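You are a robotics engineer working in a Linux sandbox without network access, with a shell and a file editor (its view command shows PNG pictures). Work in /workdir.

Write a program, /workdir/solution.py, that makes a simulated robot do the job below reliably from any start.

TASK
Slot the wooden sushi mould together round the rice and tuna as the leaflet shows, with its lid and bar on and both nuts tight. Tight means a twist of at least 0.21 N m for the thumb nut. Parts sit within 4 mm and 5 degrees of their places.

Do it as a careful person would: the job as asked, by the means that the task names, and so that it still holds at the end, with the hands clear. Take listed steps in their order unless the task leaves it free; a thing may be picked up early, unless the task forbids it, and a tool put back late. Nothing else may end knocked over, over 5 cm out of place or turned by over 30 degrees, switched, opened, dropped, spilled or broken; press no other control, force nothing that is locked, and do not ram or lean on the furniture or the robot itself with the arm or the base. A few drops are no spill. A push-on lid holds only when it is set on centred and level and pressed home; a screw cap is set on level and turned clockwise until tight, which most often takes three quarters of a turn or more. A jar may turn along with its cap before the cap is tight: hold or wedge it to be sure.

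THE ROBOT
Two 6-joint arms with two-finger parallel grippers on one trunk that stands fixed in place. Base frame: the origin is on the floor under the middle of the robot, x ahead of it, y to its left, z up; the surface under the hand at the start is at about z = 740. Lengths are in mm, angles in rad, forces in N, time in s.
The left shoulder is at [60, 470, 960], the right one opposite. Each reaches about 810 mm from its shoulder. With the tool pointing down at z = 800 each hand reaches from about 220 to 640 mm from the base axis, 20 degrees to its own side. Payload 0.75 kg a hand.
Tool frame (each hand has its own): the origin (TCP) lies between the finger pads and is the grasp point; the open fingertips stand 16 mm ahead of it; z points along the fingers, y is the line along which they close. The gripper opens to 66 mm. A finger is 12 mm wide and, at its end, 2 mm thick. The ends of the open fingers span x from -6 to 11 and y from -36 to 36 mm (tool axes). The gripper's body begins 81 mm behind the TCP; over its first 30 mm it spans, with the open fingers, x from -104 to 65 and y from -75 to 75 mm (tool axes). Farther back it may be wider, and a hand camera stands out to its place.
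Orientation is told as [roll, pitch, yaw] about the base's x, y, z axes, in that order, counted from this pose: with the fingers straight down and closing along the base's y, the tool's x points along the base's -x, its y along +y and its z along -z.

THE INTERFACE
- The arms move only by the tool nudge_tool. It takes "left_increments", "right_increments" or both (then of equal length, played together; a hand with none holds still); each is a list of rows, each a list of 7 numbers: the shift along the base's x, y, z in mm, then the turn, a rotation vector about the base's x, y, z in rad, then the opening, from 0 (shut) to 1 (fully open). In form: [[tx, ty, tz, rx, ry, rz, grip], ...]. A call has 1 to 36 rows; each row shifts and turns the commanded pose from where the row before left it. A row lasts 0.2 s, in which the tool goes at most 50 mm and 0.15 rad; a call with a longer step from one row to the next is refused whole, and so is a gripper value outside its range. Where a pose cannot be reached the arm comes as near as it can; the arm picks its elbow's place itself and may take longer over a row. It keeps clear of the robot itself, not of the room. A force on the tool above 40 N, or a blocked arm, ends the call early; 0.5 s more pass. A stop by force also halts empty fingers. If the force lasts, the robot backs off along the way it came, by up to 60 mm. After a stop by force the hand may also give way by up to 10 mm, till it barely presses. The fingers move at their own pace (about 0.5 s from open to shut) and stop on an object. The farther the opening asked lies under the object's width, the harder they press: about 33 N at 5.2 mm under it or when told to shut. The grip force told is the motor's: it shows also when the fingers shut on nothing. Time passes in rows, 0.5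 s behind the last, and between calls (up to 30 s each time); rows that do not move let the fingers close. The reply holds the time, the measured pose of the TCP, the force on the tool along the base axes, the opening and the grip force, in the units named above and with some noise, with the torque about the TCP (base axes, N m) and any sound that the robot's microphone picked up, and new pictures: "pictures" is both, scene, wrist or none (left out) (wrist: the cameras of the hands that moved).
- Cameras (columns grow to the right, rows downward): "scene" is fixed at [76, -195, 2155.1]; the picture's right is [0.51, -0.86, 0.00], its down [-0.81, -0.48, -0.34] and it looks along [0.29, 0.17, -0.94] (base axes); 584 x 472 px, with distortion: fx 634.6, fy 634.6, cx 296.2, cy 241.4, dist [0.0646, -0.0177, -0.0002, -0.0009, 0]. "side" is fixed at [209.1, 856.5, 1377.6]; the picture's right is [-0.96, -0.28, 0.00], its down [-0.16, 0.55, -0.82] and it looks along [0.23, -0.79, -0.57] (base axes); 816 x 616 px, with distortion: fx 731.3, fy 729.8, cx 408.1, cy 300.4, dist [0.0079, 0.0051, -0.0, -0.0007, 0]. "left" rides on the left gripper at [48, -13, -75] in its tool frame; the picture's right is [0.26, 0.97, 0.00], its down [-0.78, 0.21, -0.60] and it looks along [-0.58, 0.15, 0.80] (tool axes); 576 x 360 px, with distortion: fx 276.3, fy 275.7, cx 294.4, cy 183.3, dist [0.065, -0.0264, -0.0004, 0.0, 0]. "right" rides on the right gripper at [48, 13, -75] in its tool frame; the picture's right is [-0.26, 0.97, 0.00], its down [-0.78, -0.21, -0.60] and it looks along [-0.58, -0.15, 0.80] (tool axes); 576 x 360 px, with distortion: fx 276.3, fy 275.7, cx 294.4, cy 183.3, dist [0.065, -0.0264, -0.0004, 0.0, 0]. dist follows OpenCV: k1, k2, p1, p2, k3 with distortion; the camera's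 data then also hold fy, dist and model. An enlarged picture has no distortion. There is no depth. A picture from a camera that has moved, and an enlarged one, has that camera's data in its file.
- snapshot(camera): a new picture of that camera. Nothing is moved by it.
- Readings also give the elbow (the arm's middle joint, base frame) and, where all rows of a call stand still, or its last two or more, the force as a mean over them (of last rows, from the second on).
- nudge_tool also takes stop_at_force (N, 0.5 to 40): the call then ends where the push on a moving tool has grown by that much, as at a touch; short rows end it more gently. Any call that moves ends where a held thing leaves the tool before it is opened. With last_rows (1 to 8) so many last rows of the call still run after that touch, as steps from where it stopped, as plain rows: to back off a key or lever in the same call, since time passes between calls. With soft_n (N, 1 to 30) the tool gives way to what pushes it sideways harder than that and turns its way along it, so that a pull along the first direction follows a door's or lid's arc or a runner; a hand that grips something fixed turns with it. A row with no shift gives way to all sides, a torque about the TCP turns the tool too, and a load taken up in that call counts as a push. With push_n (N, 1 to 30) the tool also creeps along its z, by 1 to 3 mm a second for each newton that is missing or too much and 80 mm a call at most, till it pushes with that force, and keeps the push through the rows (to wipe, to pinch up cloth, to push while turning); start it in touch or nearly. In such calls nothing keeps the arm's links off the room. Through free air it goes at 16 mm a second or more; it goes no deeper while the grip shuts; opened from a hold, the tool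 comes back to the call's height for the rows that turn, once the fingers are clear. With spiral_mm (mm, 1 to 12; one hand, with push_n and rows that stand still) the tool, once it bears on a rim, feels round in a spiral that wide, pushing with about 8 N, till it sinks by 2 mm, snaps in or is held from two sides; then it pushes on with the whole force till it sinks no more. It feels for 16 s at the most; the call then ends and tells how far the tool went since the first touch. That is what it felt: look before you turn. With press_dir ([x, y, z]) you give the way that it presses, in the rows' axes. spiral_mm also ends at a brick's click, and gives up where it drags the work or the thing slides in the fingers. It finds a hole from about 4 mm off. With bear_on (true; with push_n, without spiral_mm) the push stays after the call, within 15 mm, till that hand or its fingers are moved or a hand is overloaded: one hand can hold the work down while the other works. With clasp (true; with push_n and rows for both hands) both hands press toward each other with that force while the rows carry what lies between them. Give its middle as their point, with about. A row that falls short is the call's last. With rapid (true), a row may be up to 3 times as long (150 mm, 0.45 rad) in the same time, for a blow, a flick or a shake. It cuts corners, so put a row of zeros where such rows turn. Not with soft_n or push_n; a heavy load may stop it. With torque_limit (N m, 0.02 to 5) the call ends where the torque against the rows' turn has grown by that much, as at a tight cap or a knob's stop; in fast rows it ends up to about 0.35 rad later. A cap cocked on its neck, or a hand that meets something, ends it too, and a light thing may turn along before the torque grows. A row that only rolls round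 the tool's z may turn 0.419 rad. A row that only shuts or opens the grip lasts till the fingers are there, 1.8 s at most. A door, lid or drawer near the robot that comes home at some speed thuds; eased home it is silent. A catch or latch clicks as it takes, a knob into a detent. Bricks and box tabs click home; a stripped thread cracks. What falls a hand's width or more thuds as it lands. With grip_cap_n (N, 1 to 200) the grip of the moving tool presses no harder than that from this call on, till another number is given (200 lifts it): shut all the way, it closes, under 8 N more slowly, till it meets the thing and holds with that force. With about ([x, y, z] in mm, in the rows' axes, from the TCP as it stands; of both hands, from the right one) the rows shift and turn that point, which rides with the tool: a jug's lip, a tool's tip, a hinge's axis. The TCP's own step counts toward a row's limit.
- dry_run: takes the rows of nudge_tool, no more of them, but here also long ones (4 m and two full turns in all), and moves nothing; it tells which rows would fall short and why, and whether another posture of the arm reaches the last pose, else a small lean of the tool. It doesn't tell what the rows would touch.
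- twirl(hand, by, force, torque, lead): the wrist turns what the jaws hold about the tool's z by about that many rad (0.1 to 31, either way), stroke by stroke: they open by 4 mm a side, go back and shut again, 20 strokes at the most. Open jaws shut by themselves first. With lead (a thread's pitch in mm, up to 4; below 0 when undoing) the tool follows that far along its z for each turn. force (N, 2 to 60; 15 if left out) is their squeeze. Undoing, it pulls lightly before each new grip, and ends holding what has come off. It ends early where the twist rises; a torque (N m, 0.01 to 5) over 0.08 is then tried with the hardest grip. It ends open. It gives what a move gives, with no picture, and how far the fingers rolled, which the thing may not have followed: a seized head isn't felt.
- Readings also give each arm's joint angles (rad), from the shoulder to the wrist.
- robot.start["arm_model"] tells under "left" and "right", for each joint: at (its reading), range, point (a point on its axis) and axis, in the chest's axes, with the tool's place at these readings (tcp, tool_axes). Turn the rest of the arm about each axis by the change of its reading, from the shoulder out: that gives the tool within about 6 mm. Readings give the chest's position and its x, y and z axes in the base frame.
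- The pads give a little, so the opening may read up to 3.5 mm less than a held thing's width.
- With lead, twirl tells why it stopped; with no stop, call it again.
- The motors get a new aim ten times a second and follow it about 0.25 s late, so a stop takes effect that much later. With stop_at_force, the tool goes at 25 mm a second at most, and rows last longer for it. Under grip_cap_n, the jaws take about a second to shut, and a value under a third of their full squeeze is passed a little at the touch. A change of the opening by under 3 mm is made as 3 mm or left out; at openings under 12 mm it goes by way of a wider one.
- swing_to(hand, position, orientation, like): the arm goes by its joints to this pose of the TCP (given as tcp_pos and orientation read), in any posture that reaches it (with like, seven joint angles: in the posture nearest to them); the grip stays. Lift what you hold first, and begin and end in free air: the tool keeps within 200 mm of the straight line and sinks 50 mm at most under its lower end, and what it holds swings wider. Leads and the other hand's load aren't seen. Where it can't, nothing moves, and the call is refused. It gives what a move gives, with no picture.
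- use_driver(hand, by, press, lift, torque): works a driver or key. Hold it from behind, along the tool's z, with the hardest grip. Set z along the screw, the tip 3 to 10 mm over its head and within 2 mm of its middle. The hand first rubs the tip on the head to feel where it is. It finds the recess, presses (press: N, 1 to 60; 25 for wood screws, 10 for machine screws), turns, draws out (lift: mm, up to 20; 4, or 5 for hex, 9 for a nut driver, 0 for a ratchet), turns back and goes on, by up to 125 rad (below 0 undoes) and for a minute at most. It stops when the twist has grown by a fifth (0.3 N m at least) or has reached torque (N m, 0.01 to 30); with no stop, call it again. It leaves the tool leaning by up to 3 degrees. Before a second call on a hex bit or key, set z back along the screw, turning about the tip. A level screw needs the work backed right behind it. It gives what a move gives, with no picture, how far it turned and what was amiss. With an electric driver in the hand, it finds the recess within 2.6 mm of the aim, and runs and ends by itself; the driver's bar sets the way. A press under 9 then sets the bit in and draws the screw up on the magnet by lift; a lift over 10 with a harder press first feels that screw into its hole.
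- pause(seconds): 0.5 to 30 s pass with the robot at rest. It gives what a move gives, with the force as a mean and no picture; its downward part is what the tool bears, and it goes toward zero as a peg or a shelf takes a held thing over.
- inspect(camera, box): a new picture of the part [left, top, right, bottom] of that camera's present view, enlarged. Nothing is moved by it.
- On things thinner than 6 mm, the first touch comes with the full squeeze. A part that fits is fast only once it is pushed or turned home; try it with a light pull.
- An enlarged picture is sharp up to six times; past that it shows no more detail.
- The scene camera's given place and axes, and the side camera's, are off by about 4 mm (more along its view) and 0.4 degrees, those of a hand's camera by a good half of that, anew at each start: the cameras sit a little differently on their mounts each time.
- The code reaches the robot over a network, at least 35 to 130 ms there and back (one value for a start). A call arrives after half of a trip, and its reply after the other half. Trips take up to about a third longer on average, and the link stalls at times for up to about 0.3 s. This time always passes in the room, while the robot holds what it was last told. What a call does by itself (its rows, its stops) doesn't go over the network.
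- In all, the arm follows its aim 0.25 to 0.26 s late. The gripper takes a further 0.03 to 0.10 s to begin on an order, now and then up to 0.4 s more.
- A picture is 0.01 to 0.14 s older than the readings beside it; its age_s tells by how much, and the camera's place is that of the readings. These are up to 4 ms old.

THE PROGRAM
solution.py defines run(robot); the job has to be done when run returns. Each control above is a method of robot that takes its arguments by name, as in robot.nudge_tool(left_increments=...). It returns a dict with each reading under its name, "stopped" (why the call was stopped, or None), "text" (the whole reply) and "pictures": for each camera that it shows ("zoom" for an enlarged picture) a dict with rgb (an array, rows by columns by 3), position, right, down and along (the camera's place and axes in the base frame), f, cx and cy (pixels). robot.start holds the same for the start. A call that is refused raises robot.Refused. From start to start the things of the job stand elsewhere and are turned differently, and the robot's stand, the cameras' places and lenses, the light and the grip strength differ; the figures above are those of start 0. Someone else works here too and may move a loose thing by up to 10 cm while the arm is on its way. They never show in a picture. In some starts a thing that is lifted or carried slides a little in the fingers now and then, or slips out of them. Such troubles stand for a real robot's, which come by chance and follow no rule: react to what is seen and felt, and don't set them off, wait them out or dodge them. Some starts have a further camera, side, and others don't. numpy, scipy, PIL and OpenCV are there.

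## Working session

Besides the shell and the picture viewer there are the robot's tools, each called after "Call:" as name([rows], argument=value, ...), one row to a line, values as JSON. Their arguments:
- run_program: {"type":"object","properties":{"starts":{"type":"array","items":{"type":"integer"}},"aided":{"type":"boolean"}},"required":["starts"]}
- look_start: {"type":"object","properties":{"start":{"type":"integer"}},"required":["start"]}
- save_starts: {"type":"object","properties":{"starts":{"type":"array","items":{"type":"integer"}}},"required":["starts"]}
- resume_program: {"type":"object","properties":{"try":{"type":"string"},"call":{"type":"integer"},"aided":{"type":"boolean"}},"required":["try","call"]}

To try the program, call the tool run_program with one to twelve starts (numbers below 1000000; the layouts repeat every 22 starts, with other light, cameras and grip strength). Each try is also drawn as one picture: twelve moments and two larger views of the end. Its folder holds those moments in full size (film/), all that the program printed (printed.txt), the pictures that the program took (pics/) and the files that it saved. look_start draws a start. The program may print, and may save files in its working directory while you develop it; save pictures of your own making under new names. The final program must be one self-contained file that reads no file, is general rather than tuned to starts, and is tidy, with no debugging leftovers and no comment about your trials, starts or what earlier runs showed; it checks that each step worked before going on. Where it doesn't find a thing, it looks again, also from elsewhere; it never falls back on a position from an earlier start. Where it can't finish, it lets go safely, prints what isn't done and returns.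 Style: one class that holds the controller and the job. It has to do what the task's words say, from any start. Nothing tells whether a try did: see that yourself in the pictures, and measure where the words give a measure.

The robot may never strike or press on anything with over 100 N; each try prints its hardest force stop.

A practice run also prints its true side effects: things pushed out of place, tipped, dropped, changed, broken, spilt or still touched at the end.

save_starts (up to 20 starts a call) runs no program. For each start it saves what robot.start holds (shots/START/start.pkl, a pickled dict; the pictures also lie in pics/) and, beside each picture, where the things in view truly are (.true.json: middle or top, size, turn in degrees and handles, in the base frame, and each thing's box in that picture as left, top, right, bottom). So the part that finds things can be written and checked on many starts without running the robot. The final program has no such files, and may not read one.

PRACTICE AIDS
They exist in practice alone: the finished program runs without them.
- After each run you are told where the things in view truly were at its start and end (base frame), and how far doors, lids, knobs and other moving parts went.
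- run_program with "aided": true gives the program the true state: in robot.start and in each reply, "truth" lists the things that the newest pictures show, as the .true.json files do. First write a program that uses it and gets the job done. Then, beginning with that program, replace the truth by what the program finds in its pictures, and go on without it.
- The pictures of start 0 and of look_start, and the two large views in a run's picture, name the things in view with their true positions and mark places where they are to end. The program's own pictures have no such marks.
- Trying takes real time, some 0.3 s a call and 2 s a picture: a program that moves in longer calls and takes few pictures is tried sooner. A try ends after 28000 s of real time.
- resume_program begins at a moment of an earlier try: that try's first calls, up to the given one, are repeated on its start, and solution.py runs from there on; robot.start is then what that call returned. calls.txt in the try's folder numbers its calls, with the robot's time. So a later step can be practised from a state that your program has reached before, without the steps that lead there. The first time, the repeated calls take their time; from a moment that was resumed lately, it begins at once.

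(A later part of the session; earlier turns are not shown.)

```bash
cd /workdir; cat dev/src/c_models.py dev/src/d_estimate.py
```

```text
# ------------------------------------------------------------------ the parts (origin under the middle, x lengthwise)

POST, STUD_TOP = 126.0, 132.0


def slotted(length, slot, slot_side):
    """A wall with two cross slots, cut from above (slot_side 1) or from below (-1)."""
    spine, teeth = ((0, 24.5), (24.5, 50)) if slot_side > 0 else ((25.5, 50), (0, 25.5))
    tooth = length / 2 - slot - 6.6
    return solid([block(length, 12, *spine), block(2 * slot - 13.2, 12, *teeth)]
                 + [block(tooth, 12, *teeth, x=side * (length - tooth) / 2) for side in (-1, 1)])


def mould_base():
    pieces = [block(290, 130, 0, 2), block(288, 127, 2, 19.8, bevel=1.5), block(159, 49, 17, 28, bevel=1.5)]
    for side in (-1, 1):
        pieces += [block(120, 10, 17, 27.5, y=43 * side, bevel=1.5), block(28, 80, 17, 27.3, x=POST * side, bevel=1),
                   rod(17, 27.3, 96, POST * side), rod(8, 96, STUD_TOP, POST * side, bevel=1)]
    return solid(pieces)


MODELS = {
    'base': mould_base(),
    'rice': solid([block(155, 45.5, 0, 24, bevel=5)], creased=False, rough=1.0),
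    'tuna': solid([block(76, 46, 0, 11, bevel=2)], rough=0.4),
    'long wall': slotted(220, 86, 1),
    'end wall': slotted(110, 31, -1),
    'lid': solid([block(157, 48, 0, 14, bevel=1.5), block(70, 24, 11, 32, bevel=1.5)]),
    'bar': solid([block(290, 26, 0, 14)], [rod(9.6, 0, 14, POST * side) for side in (-1, 1)]),
    'nut': solid([rod(30, 0, 16, bevel=1)], [rod(8, 0, 16)]),
    'board': solid([block(800, 300, 0, 9, bevel=2)]),
}
# Where the fingers take a part: how far from its middle, its width there, the lowest place for
# their tips and the top; and how hard they squeeze (N).
HOLDS = {kind: Record(reach=reach, width=width, low=low, top=top, squeeze=squeeze)
         for kind, (reach, width, low, top, squeeze) in {
             'rice': (30, 46, 9, 24, 4), 'tuna': (12, 46, 2.5, 11, 4), 'long wall': (60, 12, 44.5, 50, 200),
             'end wall': (36, 12, 43, 50, 200), 'lid': (24, 24, 19, 32, 200), 'bar': (120, 26, 3, 14, 200),
             'nut': (0, 30, 3, 16, 200)}.items()}

def seat_at(kind, place, hover, fit, press, lead=(0, 0, 25), spin=0.0):
    """A part's place on the base.

    It comes by way of lead to this hover, must be aligned there within fit, and is pressed so far down (mm).
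    """
    return Record(kind=kind, goal=pose(place, Z * spin), hover=hover, fit=fit, press=press, lead=np.array(lead))


# The leaflet's steps, in their order.
SEATS = [seat_at('rice', (0, 0, 28), 6, 1.0, 1),
         *[seat_at('tuna', (39 * side, 0, 52), 5, 1.0, 1, (8 * side, 0, 25)) for side in (1, -1)],
         *[seat_at('long wall', (0, 31 * side, 20), 12, 0.9, 3, (0, 12 * side, 40)) for side in (1, -1)],
         *[seat_at('end wall', (86 * side, 0, 20), 54, 0.8, 4, spin=np.pi / 2) for side in (-1, 1)],
         seat_at('lid', (0, 0, 63), 11, 0.8, 2),
         seat_at('bar', (0, 0, 96), 40, 0.6, 2),
         *[seat_at('nut', (POST * side, 0, 110), 26, 0.6, 0) for side in (-1, 1)]]
# What it costs to put a part down and take it anew, beside the costs of awkward grasps.
DETOUR = 6.0
# How a part may shift unseen: lying on the table and when let go (in its own axes), and held (in the hand's).
NUDGED, SETTLED, SLID = spread((7, 7, 1), (1, 1, 4)), spread(4, 3), spread((5, 0.5, 5), (1, 7, 1))
# The table under the board with the leaflet leaning behind it (in the board's frame), and the robot's own deck.
DESK = solid([block(1600, 1000, -40, 0),
              wedge(np.array([[230 * x, 400 if y > 0 else 270 + 100 * z, 135 + 135 * z] for x, y, z in SIGNS], float))])
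DECK = solid([block(500, 1200, 600, 825, x=-65)])


# ------------------------------------------------------------------ the arms

DOWN = np.diag([-1.0, 1.0, -1.0])
JOINTS = [0, 1, 3, 4, 5, 6]
FULL_GAP = 66.0
# How far each joint trails its command for friction, and the run it needs to slide evenly (rad).
FRICTION, RUN_UP = np.array([4, 16, 9, 6, 7, 6]) / 1000, 0.012
# What the model of the arm's errors leaves unexplained.
WANDER = spread(0.8, 0.15)
FINGERTIP = np.array([3.8, 0.0, 15.7])
# Sections through a finger: tool z, least and greatest x, inner and outer face beyond half the gap.
FINGER = np.array([[15.7, -1.2, 8.7, 0.0, 1.8], [-22, -14.0, 15.9, 3.4, 19.2],
                   [-50, -24, 29, 6, 28], [-81, -27, 26, 6, 28]])
HAND_BODY = solid([block(70, 150, -115, -81, x=-10), block(70, 44, -150, -83, x=-69),
                   block(30, 54, -112, -81, x=50), block(70, 54, -215, -115, x=-5)])
LINK = solid([block(90, 100, -45, 345)])
# The wrist in the tool's frame, how far from the shoulder it may go, and the elbow's least bend.
WRIST, STRETCH, LEAST_BEND = np.array([0, 0, -199.7]), 592.0, 0.31
# How much wider than a part the fingers open to take it, and to let it go.
OPENING, RELEASE = 16, 5


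@functools.lru_cache(maxsize=None)
def fingers(gap, blunt=False):
    """Both fingers at this opening; blunt ones lack the very tips, which may brush what is near."""
    sections = FINGER.copy()
    sections[0] += 0.12 * blunt * (FINGER[1] - FINGER[0])
    return solid([wedge(np.array([[ends[z][1 + x], side * (gap / 2 + ends[z][3 + y]), ends[z][0]]
                                  for x, y, z in SIGNS.clip(0)]))
                  for ends in zip(sections, sections[1:]) for side in (-1, 1)], creased=False)


def pinch(place, spin, pitch, roll=0.0):
    """A hand from above with its TCP at this place; pitch turns it about its closing line, roll across that."""
    return pose(place, Z * spin) @ pose(turn=X * roll) @ pose(turn=Y * pitch) @ pose(turn=DOWN)


def spins(kind):
    """The turns about its upright that leave a part looking the same."""
    count = 16 if kind == 'nut' else 2
    return np.arange(count) * 2 * np.pi / count


@functools.lru_cache(maxsize=None)
def grasps(kind):
    """Ways to take a part: the hand's pose in its frame before and after the fingers square it, and a cost."""
    hold, found = HOLDS[kind], []
    pitches, rolls = np.linspace(-0.75, 0.75, 11), (0, -0.1, 0.1, -0.2, 0.2, -0.3, 0.3, -0.45, 0.45)
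    shifts = np.unique(np.linspace(-hold.reach, hold.reach, 9))
    for spin, pitch, roll, shift in itertools.product(spins(kind), pitches, rolls, shifts):
        height = hold.low + 2.5 * abs(pitch) + abs(roll) * (hold.width + OPENING) / 2
        if roll and (kind == 'nut' or height + abs(roll) * hold.width / 2 > hold.top - 2):
            continue
        tips = pose(-FINGERTIP * (kind != 'nut', 0, 1))
        found.append(Record(askew=pinch((shift, 0, height), spin, pitch, roll) @ tips, roll=roll,
                            square=pinch((shift, 0, height), spin, pitch) @ tips,
                            cost=4 * pitch ** 2 + 15 * abs(roll) + (shift / 25) ** 2 / (1 + abs(shift) / 50)))
    return found


def within_reach(hand):
    """A hand's pose in its shoulder's frame, shifted level as far as the arm's length demands."""
    wrist = apply(hand, WRIST)
    excess = norm(wrist[:2]) - np.sqrt(max(STRETCH ** 2 - wrist[2] ** 2, 0))
    return pose(-max(excess, 0) * unit(wrist * (1, 1, 0))) @ hand


def forward(chain, angles):
    """The tool's pose, its steps per joint turn (in its own axes), and the joints' places."""
    frame, axes, places = np.eye(4), [], []
    for axis, point, turn in zip(chain.axes, chain.points, angles - chain.home):
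        axes.append(frame[:3, :3] @ axis)
        places.append(apply(frame, point))
        rotation = cv2.Rodrigues(axis * turn)[0]
        frame = frame @ pose(point - rotation @ point, rotation)
    frame, axes, places = frame @ chain.tool, np.array(axes), np.array(places)
    return frame, np.r_[(np.cross(axes, frame[:3, 3] - places) @ frame[:3, :3]).T, (axes @ frame[:3, :3]).T], places


def solve(chain, frame, angles=None):
    """The joint angles that bring the tool to the pose, or as near as they can."""
    angles = (chain.home if angles is None else angles).copy()
    scale = np.repeat((1.0, 200.0), 3)
    for _ in range(40):
        reached, jacobian, _ = forward(chain, angles)
        jacobian = jacobian * scale[:, None]
        step = np.linalg.solve(jacobian.T @ jacobian + np.eye(6), jacobian.T @ (offset(reached, frame) * scale))
        angles += step * min(1.0, 0.4 / (np.abs(step).max() + 1e-12))
        angles[2] = max(angles[2], chain.limits[2, 0])
        if np.abs(step).max() < 1e-5:
            break
    angles[5] = wrap(angles[5])
    return angles


# ------------------------------------------------------------------ the controller and the job

class MouldBuilder:
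    """Assembles the sushi mould.

    One Kalman filter holds the poses of all parts and cameras and the errors of the arms' joints.
    Every picture corrects it through the parts' edges, and every move is planned from it.
    """

    def __init__(self, robot):
        self.robot, self.reply = robot, robot.start
        self.random = np.random.default_rng(0)
        self.state, self.doubt = np.zeros(0), np.zeros((0, 0))
        self.parts, self.board, self.base = [], None, None
        self.left, self.right = self.arms = [self.add_arm(name) for name in ('left', 'right')]
        self.scene = self.add_camera('scene', None, spread((3, 3, 6), 0.3))

    # -------------------------------------------------------------- what is known

    def add_unknowns(self, doubt):
        slot = slice(len(self.state), len(self.state) + len(doubt))
        self.state, self.doubt = np.r_[self.state, np.zeros(len(doubt))], np.pad(self.doubt, (0, len(doubt)))
        self.doubt[slot, slot] = doubt
        return slot

    def add_node(self, name, parent, rest, doubt, **more):
        return Record(slot=self.add_unknowns(doubt), name=name, parent=parent, rest=rest, chain=None, **more)

    def add_camera(self, name, arm, doubt):
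        lens = make_view(self.robot.start['pictures'][name])
        lens.image = lens.rgb = None
        return self.add_node(name, arm, inverse(arm.reading) @ lens.frame if arm else lens.frame, doubt, lens=lens)

    def add_arm(self, name):
        model = self.reply['arm_model'][name]
        home, points, axes, limits = (np.array(model[key])[JOINTS] for key in ('at', 'point', 'axis', 'range'))
        shoulder = points[1]
        stand = self.add_node('stand', None, pose(shoulder + self.reply['chest position']), spread(4, 0.4))
        arm = self.add_node(name, stand, np.eye(4), WANDER, side=np.sign(shoulder[1]), grip=1.0, held=None)
        tool = pose(model['tcp'] - shoulder, Rotation.from_matrix(np.transpose(model['tool_axes'])).as_matrix())
        arm.chain = Record(home=home, points=points - shoulder, axes=unit(axes), limits=limits, tool=tool)
        arm.bias = self.add_unknowns(np.diag([0.02, 0.02, 0.02, 0.05, 0.05, 0.04]) ** 2)
        self.read(arm)
        arm.shoulder = stand.rest[:3, 3]
        arm.trim, arm.way = np.zeros(6), np.zeros(6)
        self.lose_track(arm)
        arm.camera = self.add_camera(name, arm, spread(2.2, 0.25))
        return arm

    def add_part(self, kind, frame, doubt):
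        part = self.add_node(kind, None, frame, doubt, model=MODELS[kind], goal=None)
        self.parts.append(part)
        return part

    def read(self, arm, reading=None):
        """Takes over the arm's readings from the last reply, or this pose as it is read."""
        if reading is None:
            turn = Rotation.from_euler('xyz', self.reply[arm.name + '_orientation']).as_matrix()
            reading = pose(self.reply[arm.name + '_tcp_pos'], turn @ DOWN)
            arm.angles = np.array(self.reply[arm.name + '_joint angles'])[JOINTS]
            arm.gap = self.reply[arm.name + '_finger_gap']
        arm.reading, arm.angles = reading, solve(arm.chain, inverse(arm.parent.rest) @ reading, arm.angles)

    def locate(self, node):
        """A node's pose, and how it steps (in its own axes) with each unknown."""
        if node is None:
            return np.eye(4), np.zeros((6, len(self.state)))
        frame, steps = self.locate(node.parent)
        if node.chain:
            tool, jacobian, _ = forward(node.chain, node.angles + self.state[node.bias])
            frame, steps = frame @ tool, carried(tool) @ steps
            steps[:, node.bias] += jacobian
        own = moved(node.rest, self.state[node.slot])
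        steps = carried(own) @ steps
        steps[:, node.slot] += np.eye(6)
        return frame @ own, steps

    def where(self, node):
        return self.locate(node)[0]

    def relation(self, one, two):
        """The second node's pose in the frame of the first, and its steps."""
        (first, first_steps), (second, second_steps) = self.locate(one), self.locate(two)
        frame = inverse(first) @ second
        return frame, second_steps - carried(frame) @ first_steps

    def loosen(self, node, doubt):
        self.doubt[node.slot, node.slot] += doubt

    def attach(self, part, parent):
        """From now on the part moves with this parent."""
        change = np.eye(len(self.state))
        part.rest, change[part.slot] = self.relation(parent, part)
        part.parent, self.state[part.slot] = parent, 0
        self.doubt = change @ self.doubt @ change.T

    def relations(self, camera, parts):
        frames, steps = zip(*(self.relation(camera, part) for part in parts))
        return frames, np.concatenate(steps)

    def correct(self, camera, parts, fit, doubt):
        """Takes fitted poses into the filter; doubt is what the fit started from."""
        steps, before = self.relations(camera, parts)[1], self.state
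        gain = self.doubt @ steps.T @ np.linalg.inv(doubt)
        for _ in range(3):
            miss = np.concatenate([offset(*pair) for pair in zip(self.relations(camera, parts)[0], fit.frames)])
            self.state = before + gain @ (miss + steps @ (self.state - before))
        doubt = self.doubt + gain @ (fit.doubt - doubt) @ gain.T
        self.doubt = (doubt + doubt.T) / 2

    # -------------------------------------------------------------- looking

    def arm_solids(self, arm, angles=None, jaws=None):
        """The fingers, the hand's body, the forearm and the upper arm as (solid, pose), now or at these readings."""
        stand = self.where(arm.parent)
        tool, _, places = forward(arm.chain, (arm.angles if angles is None else angles) + self.state[arm.bias])
        hand, places = stand @ moved(tool, self.state[arm.slot]), apply(stand, places)
        solids = [(jaws or fingers(round(arm.gap)), hand), (HAND_BODY, hand)]
        for start, end in (places[[2, 4]], places[[1, 2]]):
            along = unit(end - start)
            side = unit(np.cross(along, Z) + 1e-6 * Y)
            solids.append((LINK, pose(start, np.c_[np.cross(side, along), side, along])))
        return solids

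    def blockers(self, camera):
        """What may hide an edge from this camera: (owner, solid, inverse pose, margin)."""
        found = [(part, part.model, self.where(part), -0.2) for part in self.parts if part.name != 'board']
        for arm in self.arms:
            solids = self.arm_solids(arm)
            found += [(arm, *solids[0], 1.2)] if arm is camera.parent else [(arm, *each, 4.0) for each in solids]
        return [(owner, model, inverse(frame), margin) for owner, model, frame, margin in found]

    def visible_edges(self, view, camera, part, blockers):
        """The part's edges that this picture should show, some pixels apart."""
        frame, eye = self.relation(camera, part)[0], self.where(camera)[:3, 3]
        edges = outline(part.model, inverse(frame)[:3, 3])
        edges = edges[in_picture(view, apply(frame, edges[:, :3]))]
        ends = [project(view, apply(frame, edges[:, :3] + reach * edges[:, 3:6])) for reach in (0, SPACING)]
        edges = edges[np.diff(np.cumsum(norm(ends[1] - ends[0])) // 5, prepend=0) > 0]
        for owner, model, back, margin in blockers:
            points = apply(self.where(part), edges[:, :3])
            if owner is not part:
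                edges = edges[~hides(model, apply(back, eye), apply(back, points + 2 * unit(eye - points)), margin)]
        return edges

    def match(self, view, camera, parts, edges):
        """Fits these parts together; takes in those that the picture bears out, and returns them."""
        while parts:
            frames, steps = self.relations(camera, parts)
            doubt = steps @ self.doubt @ steps.T + block_diag(*[spread(0.1, 0.05)] * len(parts))
            fit = fit_edges(view, frames, edges, doubt, self.random)
            self.note(view, camera, parts, frames, edges, fit)
            good = fit.support > 0.45
            if good.all():
                self.correct(camera, parts, fit, doubt)
                break
            parts, edges = (list(itertools.compress(each, good)) for each in (parts, edges))
        return parts

    def examine(self, view, camera, parts):
        """Fits all of these parts that show well enough; returns those found, and those missed."""
        blockers = self.blockers(camera)
        edges = [self.visible_edges(view, camera, part, blockers) for part in parts]
        shown = [len(each) >= 15 for each in edges]
        parts, edges = (list(itertools.compress(each, shown)) for each in (parts, edges))
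        found = self.match(view, camera, parts, edges)
        return found, [part for part in parts if part not in found]

    def find_fingertips(self, arm, view):
        """Learns how the camera sits on the open hand."""
        tips = self.add_node('fingertips', arm, np.eye(4), spread(0.05, 0.01), model=fingers(FULL_GAP))
        edges = self.visible_edges(view, arm.camera, tips, [])
        return self.match(view, arm.camera, [tips], [edges[edges[:, 2] > -15]])

    def note(self, *a):
        pass

    def log(self, *a):
        pass

    def film(self, *a):
        pass

    def photograph(self, camera, points=None):
        """A new picture, enlarged round these points."""
        lens = camera.lens
        middle, half = lens.size / 2, lens.size / 2
        if points is not None:
            pixels = project(lens, apply(inverse(self.where(camera)), points)).clip(0, lens.size)
            half = half * np.clip((np.ptp(pixels, axis=0) / lens.size).max() + 0.03, 1 / 6, 1)
            middle = ((pixels.min(0) + pixels.max(0)) / 2).clip(half, lens.size - half)
        box = [int(each) for each in (*(middle - half), *(middle + half))]
        view = make_view(self.robot.inspect(camera=camera.name, box=box)['pictures']['zoom'])
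        if camera.parent:
            self.read(camera.parent, view.frame @ inverse(camera.rest))
        return view

    def corners(self, parts):
        return np.concatenate([apply(self.where(part), part.model.box) for part in parts])

    def reconsider(self, view, camera, part, doubt):
        """Whether the picture shows the part; it is taken to have shifted, within this doubt, if that fits clearly better."""
        edges = [self.visible_edges(view, camera, part, self.blockers(camera))]
        if len(edges[0]) < 15:
            return False
        frames, steps = self.relations(camera, [part])
        known = steps @ self.doubt @ steps.T + spread(0.1, 0.05)
        stayed, shifted = (fit_edges(view, frames, edges, known + doubt * share, self.random) for share in (0.01, 1))
        self.note(view, camera, [part], frames, edges, stayed)
        self.note(view, camera, [part], frames, edges, shifted)
        if shifted.support[0] < max(0.5, stayed.support[0] + 0.15):
            if part.parent is not camera.parent or camera is self.scene:
                self.match(view, camera, [part], edges)
            return stayed.support[0] > 0.45
        self.loosen(part, doubt)
        self.correct(camera, [part], shifted, known + doubt)
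        self.loosen(part, doubt / 30)
        return True

    def look(self, camera, around=None):
        """Corrects all parts by a new picture; returns those that it should show and doesn't."""
        return self.examine(self.photograph(camera, self.corners(around) if around else None), camera, self.parts)[1]

    def sight(self, camera, part, doubt, around=None):
        """Corrects all parts by a new picture; tells whether it shows this one, which may have shifted."""
        view = self.photograph(camera, self.corners(around) if around else None)
        self.examine(view, camera, [each for each in self.parts if each is not part])
        return self.reconsider(view, camera, part, doubt)
```

```bash
cd /workdir; cat dev/src/e_motion.py dev/src/f_handle.py
```

```text
    # -------------------------------------------------------------- moving

    def other(self, arm):
        return self.right if arm is self.left else self.left

    def aim(self, arm, hand, near=None):
        """The joint readings at which the hand truly has this pose."""
        local = inverse(self.where(arm.parent)) @ hand @ inverse(moved(arm.rest, self.state[arm.slot]))
        return solve(arm.chain, local, near) - self.state[arm.bias]

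    def take(self, reply):
        """Takes in a move's reply; the farther a hand has gone, the less is known of its place."""
        self.reply = reply
        for arm in self.arms:
            before = arm.reading
            self.read(arm)
            gone = norm(offset(before, arm.reading) * np.repeat((1, 150), 3))
            kept = np.exp(-(gone + 15 * (gone > 0.3)) / 400)
            self.state[arm.slot] *= kept
            self.doubt[arm.slot] *= kept
            self.doubt[:, arm.slot] *= kept
            self.loosen(arm, (1 - kept ** 2) * WANDER)

    def row(self, arm, frame):
        """The row that takes the commanded pose on to this one. The robot rounds rows to 0.1 mm and 0.01 degree."""
        shift, turn = (frame - arm.sent)[:3, 3].round(1), np.radians(np.degrees(rotvec(frame @ inverse(arm.sent))).round(2))
        arm.sent = pose(arm.sent[:3, 3] + shift, (pose(turn=turn) @ arm.sent)[:3, :3])
        return [*shift.tolist(), *turn.tolist(), arm.grip]

    def send(self, commands, **options):
        """Plays joint commands, given for each arm that moves, as rows. False if they were cut short."""
        rows = {arm: [] for arm in commands}
        for angles in zip(*commands.values()):
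            ends = [forward(arm.chain, each)[0] for arm, each in zip(commands, angles)]
            steps = [offset(arm.sent, end) for arm, end in zip(commands, ends)]
            count = int(max(max(norm(step[:3]) / 46, norm(step[3:]) / 0.14) for step in steps)) + 1
            for arm, start, step in zip(commands, [arm.sent for arm in commands], steps):
                rows[arm] += [self.row(arm, moved(start, step * (index + 1) / count)) for index in range(count)]
        for first in range(0, len(rows[arm]), 36):
            self.take(self.robot.nudge_tool(**options, **{
                arm.name + '_increments': each[first:first + 36] for arm, each in rows.items()}))
            if self.reply['stopped'] or 'out of reach' in self.reply['text']:
                for arm in commands:
                    self.lose_track(arm)
                return False
        return True

    def lose_track(self, arm):
        """After a call that ends by itself, the commanded pose is known only to be near the measured one."""
        arm.target, arm.sent, arm.anchored = arm.angles, forward(arm.chain, arm.angles)[0], False

    def anchor(self, arm):
        """In free air, sets the commanded pose to what it is taken to be."""
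        frame = arm.parent.rest @ arm.sent
        self.take(self.robot.swing_to(
            hand=arm.name, position=frame[:3, 3].tolist(), like=np.insert(arm.angles, 2, 0).tolist(),
            orientation=Rotation.from_matrix(frame[:3, :3] @ DOWN).as_euler('xyz').tolist()))
        arm.anchored = True

    def commands(self, arm, path):
        """The commands that take the joints along the path in spite of their sag and friction."""
        commands, last = [], arm.target
        busy = np.ptp([last, *path], axis=0) > FRICTION / 2
        for angles in path:
            going = busy & (np.abs(angles - last) > 0.001)
            arm.way, last = np.where(going, np.sign(angles - last), arm.way), np.where(going, angles, last)
            commands.append(angles + arm.trim + arm.way * FRICTION)
            commands[-1][2] = max(commands[-1][2], LEAST_BEND)
        arm.target = path[-1]
        return commands

    def follow(self, arm, path, learn=0.03):
        """Takes the joints along a path. The miss at its end, up to learn (rad), is put down to the arm's sag."""
        if not self.send({arm: self.commands(arm, path)}):
            return False
        miss = (path[-1] - arm.angles).clip(-learn, learn)
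        arm.trim = (arm.trim + miss - 0.4 * miss.clip(-0.0015, 0.0015)).clip(-0.1, 0.1)
        return True

    def line(self, arm, start, end, pace):
        """Joint angles from one set to another, with the hand's height changing evenly; pace is in mm a row."""
        first, last = (forward(arm.chain, angles)[0] for angles in (start, end))
        swing = np.abs(end - start) @ (0.6, 0.4, 0.4, 0.6, 0.5, 0.6)
        count = int(max(norm(last[:3, 3] - first[:3, 3]), 300 * swing) / pace) + 1
        path = []
        for share in np.arange(1, count) / count:
            angles = start + share * (end - start)
            frame = forward(arm.chain, angles)[0]
            frame[2, 3] = first[2, 3] + share * (last[2, 3] - first[2, 3])
            path.append(solve(arm.chain, within_reach(frame), angles))
        return [*path, end]

    def go(self, arm, hand, pace=6.0, learn=0.03):
        """Moves the hand straight on to a true pose nearby."""
        start, end = (forward(arm.chain, angles)[0]
                      for angles in (arm.target, self.aim(arm, self.reachable(arm, hand), arm.target)))
        step = offset(start, end)
        count, path = int(max(norm(step[:3]), 150 * norm(step[3:])) / pace) + 1, [arm.target]
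        for share in np.arange(1, count + 1) / count:
            path.append(solve(arm.chain, moved(start, share * step), path[-1]))
        return self.follow(arm, path[1:], learn)

    def glide(self, arm, hand, lead, learn=0.03):
        """Comes to a pose from a little way off, slowly and with every joint sliding, which lands best."""
        end = self.aim(arm, hand, arm.angles)
        run = end - self.aim(arm, self.reachable(arm, pose(lead) @ hand), end)
        way = np.where(np.abs(run) > 0.002, np.sign(run), (1, 1, 1, -1, 1, 1))
        start = end - way * np.maximum(np.abs(run), RUN_UP)
        path = self.line(arm, arm.target, start, 10.0)
        count = max(10, round(norm(lead) / 3))
        return self.follow(arm, [*path, start, *np.linspace(start, end, count + 1)[1:]], learn)

    def reachable(self, arm, hand):
        """The pose, drawn toward the shoulder if it lies beyond the arm's reach."""
        stand = self.where(arm.parent)
        return stand @ within_reach(inverse(stand) @ hand)

    def obstacles(self, *but):
        """All that the arms must keep clear of, as (solid, pose)."""
        found = [(DECK, np.eye(4))] + [(part.model, self.where(part)) for part in self.parts if part not in but]
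        return found + [(DESK, self.where(self.board))] if self.board else found

    def room(self, arm, angles, gap, obstacles, load=()):
        """The arm's least clearance at these readings, with its load given as (solid, pose in the hand)."""
        solids = self.arm_solids(arm, angles, fingers(round(gap), True))[:3]
        solids += [(model, solids[0][1] @ frame) for model, frame in load]
        return min(separation(model, other, back @ frame) - 4 * (model in (HAND_BODY, LINK))
                   for model, back in [(model, inverse(frame)) for model, frame in solids] for other, frame in obstacles)

    def travel(self, arm, hand):
        """Takes the hand to a pose in free air, over whatever is in the way."""
        start, hand = self.where(arm), self.reachable(arm, hand)
        obstacles = self.obstacles(arm.held) + self.arm_solids(self.other(arm))
        load = [(arm.held.model, self.relation(arm, arm.held)[0])] if arm.held else []
        end, pace, routes = self.aim(arm, hand), 25 if arm.held else 32, []
        for rise in range(0, 181, 30):
            height = max(start[2, 3], hand[2, 3]) + rise
            up, over = (self.aim(arm, self.reachable(arm, lifted(frame, height - frame[2, 3])), near)
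                        for frame, near in ((start, arm.angles), (hand, end)))
            across = self.line(arm, up, over, pace)
            room = min(self.room(arm, angles, arm.gap, obstacles, load) for angles in [up, *across])
            routes.append((room, self.line(arm, arm.target, up, pace) + across + self.line(arm, over, end, pace / 2)))
            if room > 18 or height > 1030:
                break
        room, path = max(routes, key=lambda route: route[0])
        self.log('travel', arm.name, hand[:3, 3], 'room', round(room), 'rise', rise)
        if not self.follow(arm, path):
            raise Setback(f'the {arm.name} arm was stopped on its way')

    def set_grip(self, arm, gap, squeeze=200):
        arm.grip = float(np.clip(gap / FULL_GAP, 0, 1))
        self.take(self.robot.nudge_tool(grip_cap_n=squeeze, **{
            arm.name + '_increments': [self.row(arm, arm.sent)] * (2 if gap else 8)}))

    def view_pose(self, arm, target, azimuth, elevation, distance):
        """The hand's pose from which its camera sees the target just over the fingertips."""
        sight = -pose(turn=Z * azimuth)[:3, :3] @ (np.cos(elevation), 0, np.sin(elevation))
        ray = arm.camera.rest[:3, :3] @ unit(Z - 0.2 * Y)
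        turn = Rotation.align_vectors([sight, unit(np.cross(Z, sight))], [ray, Y], weights=[100, 1])[0].as_matrix()
        return pose(target - sight * distance - turn @ arm.camera.rest[:3, 3], turn)

    def stand_by(self, arm, hand):
        """Takes the open hand to this pose, unless it is there."""
        if norm(offset(self.where(arm), self.reachable(arm, hand)) * np.repeat((1, 150), 3)) > 30:
            arm.grip = 1.0
            self.travel(arm, hand)

    def park(self, arm):
        """Takes the hand back over the robot's deck, out of the scene camera's view of the table."""
        self.stand_by(arm, pinch((70, 190 * arm.side, 1010), -arm.side * np.pi / 2, 0))

    def watch(self, arm):
        """Takes the hand to where its camera sees the other hand work at the mould."""
        self.stand_by(arm, self.view_pose(arm, apply(self.where(self.base), 60 * Z), arm.side, 0.6, 400))

    # -------------------------------------------------------------- choosing a grasp

    def strain(self, arm, hand):
        """A cost for how far the arm must stretch or fold to have its hand at this pose."""
        away = norm(apply(hand, WRIST) - arm.shoulder)
        return np.inf if away > STRETCH else (max(away - 520, 300 - away, 0) / 30) ** 2

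    def feasible(self, arm, hand, gap, obstacles, margin=1.5):
        """Whether the joints allow this pose with some play, and the arm touches nothing there."""
        angles, (least, most) = self.aim(arm, hand), arm.chain.limits.T
        return ((np.minimum(angles - least, most - angles) > (0.2, 0.05, 0.3, 0.3, 0.2, 0.25)).all() and angles[4] > 0.3
                and self.room(arm, angles, gap, obstacles) > margin)

    def fittings(self, arm, hold, seat):
        """The poses in which a part that is held so could go into its seat, each with its cost."""
        if abs(hold[0, 3]) > 50 or seat.kind == 'nut' and hold[2, 2] > -0.997:
            return []
        goals = [seat.goal @ pose(turn=Z * spin) for spin in spins(seat.kind)]
        base = self.where(self.base)
        costs = [self.strain(arm, lifted(base @ goal @ hold, seat.hover + 10)) for goal in goals]
        return [(cost, goal) for cost, goal in zip(costs, goals) if cost < np.inf]

    def fits_in(self, arm, part, hand, margin=1.5):
        """Whether the hand has room to let go of the part at this pose."""
        return self.feasible(arm, hand, HOLDS[part.name].width + RELEASE, self.obstacles(part), margin)

    def plan(self, part, seat):
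        """The arm and grasp that take the part to its seat, or failing that, nearer to it."""
        frame, options = self.where(part), []
        for arm, grasp in itertools.product(self.arms, grasps(part.name)):
            cost = grasp.cost + self.strain(arm, frame @ grasp.askew)
            if cost < np.inf:
                options += [(cost + more, arm, grasp, goal)
                            for more, goal in [(DETOUR, None), *self.fittings(arm, grasp.square, seat)]]
        obstacles = self.obstacles()
        takes = functools.lru_cache(maxsize=None)(
            lambda arm, grasp: self.feasible(arm, frame @ grasp.askew, HOLDS[part.name].width + OPENING, obstacles))
        for cost, arm, grasp, goal in sorted(options, key=lambda option: option[0]):
            if takes(arm, grasp) and (goal is None or self.fits_in(arm, part, self.where(self.base) @ goal @ grasp.square)):
                self.log('PLAN', part.name, arm.name, 'cost', round(cost, 1), 'direct' if goal is not None else 'DETOUR', grasp.square[:3, 3], 'pitch', np.arccos(-grasp.square[2, 2]).round(2), 'roll', grasp.roll)
                return arm, grasp
        raise Setback(f'no hand can take the {part.name}')

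    # -------------------------------------------------------------- taking and setting down

    def close_in(self, arm, part, hold, gap):
        """Brings the open fingers round a part, looking on the way; hold is the hand's pose in the part's frame."""
        def hand(rise=0):
            return lifted(self.where(part) @ hold, rise)

        def check():
            if not self.sight(arm.camera, part, NUDGED):
                raise Setback(f'the {part.name} is not where it was')

        self.set_grip(arm, FULL_GAP)
        self.travel(arm, hand(90))
        check()
        self.set_grip(arm, gap)
        self.travel(arm, hand(50))
        self.glide(arm, hand(25), 25 * Z)
        check()
        for attempt in range(6):
            self.glide(arm, hand(), 25 * Z, learn=0.006)
            check()
            miss = np.abs((self.where(arm) - hand())[:3, 3])
            self.log('  close_in', (self.where(arm) - hand())[:3, 3])
            if (miss < np.array([1.5, 1.5, 0.8]) * (1 + attempt / 4)).all():
                return
            if attempt and miss[2] > 5:
                break
        raise Setback(f'the fingers do not get round the {part.name}')

    def slide_doubt(self, arm):
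        across = carried(self.relation(arm, arm.held)[0])
        return across @ SLID @ across.T

    def check_hold(self, arm, watched=False):
        """Makes sure that the part is still in the fingers, and looks whether it has slid there."""
        part = arm.held
        if arm.gap < HOLDS[part.name].width - 6:
            raise Setback(f'the {part.name} is not in the fingers')
        self.sight(arm.camera, part, self.slide_doubt(arm))
        if watched:
            self.sight(self.other(arm).camera, part, self.slide_doubt(arm), [self.base, part])
        self.log('  hold', arm.gap, offset(np.eye(4), pose(turn=DOWN) @ self.relation(part, arm)[0]) * np.repeat((1, 57.3), 3))

    def pick(self, arm, part, grasp):
        hold = HOLDS[part.name]
        self.close_in(arm, part, grasp.askew, hold.width + OPENING)
        self.set_grip(arm, 0, hold.squeeze)
        arm.held = part
        self.attach(part, arm)
        # The fingers bring the part into their middle and square it.
        x, y, _ = part.rest[:3, :3].T
        square = Rotation.align_vectors([Y * np.sign(y[1])], [y])[0].as_matrix() if part.name != 'nut' else np.eye(3)
        part.rest = pose(FINGERTIP, square) @ pose(-FINGERTIP) @ part.rest
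        part.rest[1, 3] = 0
        across = carried(part.rest)
        self.loosen(part, across @ spread(0.6, (0.8, 0.8, 0.5)) @ across.T * (1 + 30 * abs(grasp.roll)) ** 2)
        self.go(arm, lifted(self.where(arm), 35), pace=5)
        self.check_hold(arm)
        self.look(arm.camera)

    def inspect_work(self, arm, part):
        """Looks at a part that was just let go through both hands' cameras; True if one of them finds it."""
        return any([self.sight(self.other(arm).camera, part, SETTLED, [self.base, part]), self.sight(arm.camera, part, SETTLED)])

    def carrying(self, arm, seat, rise=0.0):
        """The hand's pose at which the part that it holds is this high over the seat."""
        return self.where(seat.on) @ lifted(seat.goal, rise) @ self.relation(arm.held, arm)[0]

    def astray(self, part, seat, rise=0.0):
        """How far each corner of the part is from its place, along the axes of what it is to sit on."""
        return apply(self.relation(seat.on, part)[0], part.model.box) - apply(lifted(seat.goal, rise), part.model.box)

    def align(self, arm, seat):
        """Holds the part right over its seat."""
        part, lead = arm.held, self.where(seat.on)[:3, :3] @ seat.lead
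        for attempt in range(12):
            self.glide(arm, self.carrying(arm, seat, seat.hover), lead)
            limit = seat.fit * (1 + attempt / 8)
            first = np.abs(self.astray(part, seat, seat.hover)).max(0)
            if attempt % 4 == 0 or first[:2].max() < limit:
                self.check_hold(arm, watched=True)
                miss = np.abs(self.astray(part, seat, seat.hover)).max(0)
                self.log('  align', attempt, first, miss)
                if miss[:2].max() < limit and miss[2] < 3:
                    return

    def lower(self, arm, seat, bottom):
        """Lowers the part from its hover in short steps; False if something holds it up."""
        for rise in np.linspace(seat.hover, bottom, int((seat.hover - bottom) / 10) + 2)[1:]:
            self.go(arm, self.carrying(arm, seat, rise), pace=2.0, learn=0)
            lag = self.astray(arm.held, seat, max(rise, 0))[:, 2].mean()
            self.log('  lower', round(rise), 'lag', round(lag, 1), np.abs(self.astray(arm.held, seat, max(rise, 0))).max(0), self.reply[arm.name + '_contact_force'])
            if lag > 12:
                return False
        return True

    def let_go(self, arm, parent):
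        """Opens the fingers and lifts the hand off."""
        part, arm.held = arm.held, None
        self.attach(part, parent)
        self.set_grip(arm, HOLDS[part.name].width + (OPENING if HOLDS[part.name].width > 20 else RELEASE))
        self.go(arm, lifted(self.where(arm), 45), pace=5)
        self.set_grip(arm, FULL_GAP)
        self.loosen(part, spread(1, 1))

    def bring(self, arm, seat):
        self.travel(arm, pose(self.where(seat.on)[:3, :3] @ seat.lead) @ self.carrying(arm, seat, seat.hover + 5))
        self.loosen(arm.held, self.slide_doubt(arm) / 50)
        self.check_hold(arm, watched=True)

    def set_down(self, arm, seat):
        """Sets the part into its seat and lets go of it."""
        part = arm.held
        self.bring(arm, seat)
        for _ in range(4):
            self.align(arm, seat)
            down = self.lower(arm, seat, -seat.press)
            self.loosen(part, self.slide_doubt(arm) / 50)
            self.check_hold(arm, watched=True)
            self.log('  down', down, np.abs(self.astray(part, seat)).max(0))
            self.film(part)
            if down and self.astray(part, seat)[:, 2].mean() < 2.5:
                break
            self.go(arm, self.carrying(arm, seat, seat.hover + 5), pace=4, learn=0)
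        else:
            raise Setback(f'the {part.name} does not go in')
        self.let_go(arm, seat.on)
        found = self.inspect_work(arm, part)
        self.log('  RELEASED', part.name, found, offset(seat.goal, self.relation(seat.on, part)[0]) * np.repeat((1, 57.3), 3))

    def free_spot(self, arm, seat):
        """A seat on the board for the held part, from where a hand can take it on well."""
        part, board = arm.held, self.where(self.board)
        hold, now = self.relation(part, arm)[0], self.relation(self.board, part)[0]
        above = lifted(self.where(self.base) @ seat.goal, seat.hover) @ pose(turn=DOWN)
        next_arm = min(self.arms, key=lambda each: norm(apply(above, WRIST) - each.shoulder) - 70 * (each is arm))
        options = []
        for x, y, turn in itertools.product(range(-380, 381, 20), range(-130, 131, 20), np.linspace(-1.2, 1.2, 7)):
            goal = pose((x, y, self.board.model.high[2]), Z * (heading(now[:, 0]) + turn))
            if (np.abs(apply(goal, part.model.box)[:, :2]) < self.board.model.high[:2] - 8).all():
                cost = self.strain(arm, board @ goal @ hold) + 2 * self.strain(next_arm, board @ goal @ pose(turn=DOWN))
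                options.append((cost + turn ** 2 + norm((goal - now)[:3, 3]) / 100, goal))
        others = [(each.model, self.where(each)) for each in self.parts if each not in (part, self.board)] + self.clips
        for cost, goal in sorted(options, key=lambda option: option[0]):
            back = inverse(board @ goal)
            if (cost < np.inf and all(separation(part.model, model, back @ frame) > 25 for model, frame in others)
                    and self.fits_in(arm, part, board @ goal @ hold)):
                self.log('  spot', (board @ goal)[:3, 3], cost)
                return Record(on=self.board, goal=goal, hover=8, lead=25 * Z, fit=6, press=2)
        raise Setback(f'there is no room to put the {part.name} down')

    def fitting(self, arm, seat):
        """The seat, turned the way that suits the hand's present hold; None if no way does."""
        hold = self.relation(arm.held, arm)[0]
        for _, goal in sorted(self.fittings(arm, hold, seat), key=lambda option: option[0]):
            if self.fits_in(arm, arm.held, self.where(self.base) @ goal @ hold, -2):
                return Record(**{**vars(seat), 'on': self.base, 'goal': goal})
        return None

    # -------------------------------------------------------------- bringing the base within reach

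    def base_is_ready(self):
        """Whether the base lies flat on the table, before the board and along it."""
        flat = self.relation(self.board, self.base)[0]
        beyond = apply(flat, self.base.model.box)[:, 1].max() - self.board.model.low[1]
        self.log('ready?', beyond, flat[:3, 3], np.degrees(rotvec(flat)))
        return -35 < beyond < -1 and abs(flat[1, 0]) < 0.15

    def route(self):
        """Poses in which the base slides off the board, to lie before it and along it, past the other parts."""
        board, flat = self.where(self.board), self.relation(self.board, self.base)[0]
        deck = strung(np.array([DECK.high[0], -400, 0]), np.array([DECK.high[0], 400, 0]))[::4]
        points = [apply(self.where(part), part.model.probes[::3]) for part in self.parts
                  if part not in (self.base, self.board)]
        points = apply(inverse(board), np.concatenate([deck, *points])) @ (1, 1j, 0)
        start, share = np.r_[flat[:2, 3], 150 * heading(flat[:, 0])], np.linspace(0, 1, 17)[:, None]
        middle, front = apply(inverse(board), (270, -30, 0))[0], self.board.model.low[1] - self.base.model.high[1] - 12
        bends, routes = np.c_[3 * share * (1 - share) ** 2, 3 * share ** 2 * (1 - share)], []
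        for turn in [each for each in (-np.pi, 0, np.pi) if abs(150 * each - start[2]) < 300]:
            genes, scatter = np.zeros(7), np.full(7, 40.0)
            for _ in range(6):
                tries = genes + scatter * self.random.standard_normal((120, 7))
                ends = np.array([middle, front, 150 * turn]) + tries[:, None, 6:] * X
                paths = start + share * (ends - start) + bends @ tries[:, :6].reshape(-1, 2, 3)
                local = (points - paths @ [[1], [1j], [0]]) * np.exp(-1j * paths[..., 2:] / 150)
                gaps = np.maximum(abs(local.real) - self.base.model.high[0], abs(local.imag) - self.base.model.high[1])
                costs = (((15 - gaps.min(2)).clip(0) ** 2).sum(1) / 30 + norm(np.diff(paths, axis=1)).sum(1) / 40
                         + (tries[:, 6] / 25) ** 2 + np.diff(paths[..., 1]).clip(0).sum(1) / 10)
                best = np.argsort(costs)[:15]
                genes, scatter = tries[best].mean(0), tries[best].std(0) + 3
                routes.append((costs[best[0]], paths[best[0]], gaps[best[0]].min(1)))
        cost, path, gaps = min(routes, key=lambda route: route[0])
        self.log('route', cost, gaps.round(), path[0], path[-1])
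        tilt = rotvec(pose(turn=-Z * start[2] / 150) @ flat)
        return [board @ pose((x, y, flat[2, 3] * left), Z * turn / 150) @ pose(turn=tilt * left)
                for (x, y, turn), left in zip(path, 1 - share[:, 0])]

    def post_holds(self, frames, facing):
        """Each hand's pose on a post, in the base's frame, that is good at all these poses of the base; or None."""
        found, obstacles = {}, [self.obstacles(self.base) + [(self.base.model, frame)] for frame in frames]
        for arm in self.arms:
            holds = [(4 * pitch ** 2, pinch((POST * arm.side * facing, 0, 66), spin, pitch))
                     for spin in spins('nut') for pitch in np.linspace(-0.8, 0.8, 9)]
            holds = [(cost + max(self.strain(arm, frame @ hold) for frame in frames), hold) for cost, hold in holds]
            for cost, hold in sorted(holds, key=lambda option: option[0]):
                if cost == np.inf:
                    return None
                angles = np.array([self.aim(arm, frame @ hold) for frame in frames])
                if np.ptp(angles[:, 5]) < 3 and all(self.feasible(arm, frame @ hold, 45, near, 8)
                                                    for frame, near in zip(frames, obstacles)):
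                    found[arm] = hold
                    self.log('post', arm.name, cost, np.arccos(-hold[2, 2]))
                    obstacles = [near + self.arm_solids(arm, each) for near, each in zip(obstacles, angles)]
                    break
            else:
                return None
        return found

    def slide_base(self):
        """Slides the base by its two posts toward where both hands reach all of it, as far as one grasp serves."""
        route = self.route()
        facing = np.sign(route[-1][1, 0])
        for count in (17, 11, 7, 4):
            holds = self.post_holds([route[0], route[count // 2], route[count - 1]], facing)
            if holds:
                break
        else:
            raise Setback('the hands cannot take the posts of the base')
        route = route[:count]
        self.log('stage', count)
        for arm in self.arms:
            self.close_in(arm, self.base, holds[arm], 45)
        for arm in self.arms:
            self.set_grip(arm, 0)
        self.log('posts', [arm.gap for arm in self.arms])
        holds = {arm: self.relation(self.base, arm)[0] for arm in self.arms}
        posts = np.array([holds[arm][:3, 3] for arm in self.arms])
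        lead, last = np.zeros(3), {arm: arm.angles for arm in self.arms}
        for frame in [*route[1:], *[route[-1]] * 3]:
            drawn = pose(frame[:3, 3] + lead * (1, 1, 0), Z * lead[2]) @ pose(turn=frame[:3, :3])
            paths = {arm: np.linspace(last[arm], self.aim(arm, self.reachable(arm, drawn @ holds[arm]), last[arm]), 5)[1:]
                     for arm in self.arms}
            if not self.send({arm: self.commands(arm, path) for arm, path in paths.items()}):
                break
            last = {arm: path[-1] for arm, path in paths.items()}
            wanted, hands = apply(frame, posts), np.array([self.where(arm)[:3, 3] for arm in self.arms])
            miss = np.r_[(wanted - hands).mean(0)[:2], wrap(heading(wanted[0] - wanted[1]) - heading(hands[0] - hands[1]))]
            lead = (lead + 0.6 * miss).clip((-40, -40, -0.25), (40, 40, 0.25))
            self.log('  slide', miss * (1, 1, 57.3), (wanted - hands)[:, 2], lead * (1, 1, 57.3), [self.reply[arm.name + '_contact_force'] for arm in self.arms])
        self.send({arm: self.commands(arm, [arm.angles] * 3) for arm in self.arms})
        self.base.rest = pose(-np.r_[miss[:2], 0]) @ frame @ pose(turn=-Z * miss[2])
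        self.base.parent, self.state[self.base.slot] = None, 0
        self.loosen(self.base, spread(5, 2))
        for arm in self.arms:
            self.set_grip(arm, 45)
        for arm in self.arms:
            self.go(arm, lifted(self.where(arm), 95), pace=10)
            self.set_grip(arm, FULL_GAP)
        for arm in self.arms:
            self.watch(arm)
        for camera in (self.scene, self.left.camera, self.right.camera):
            self.look(camera, [self.base])
```

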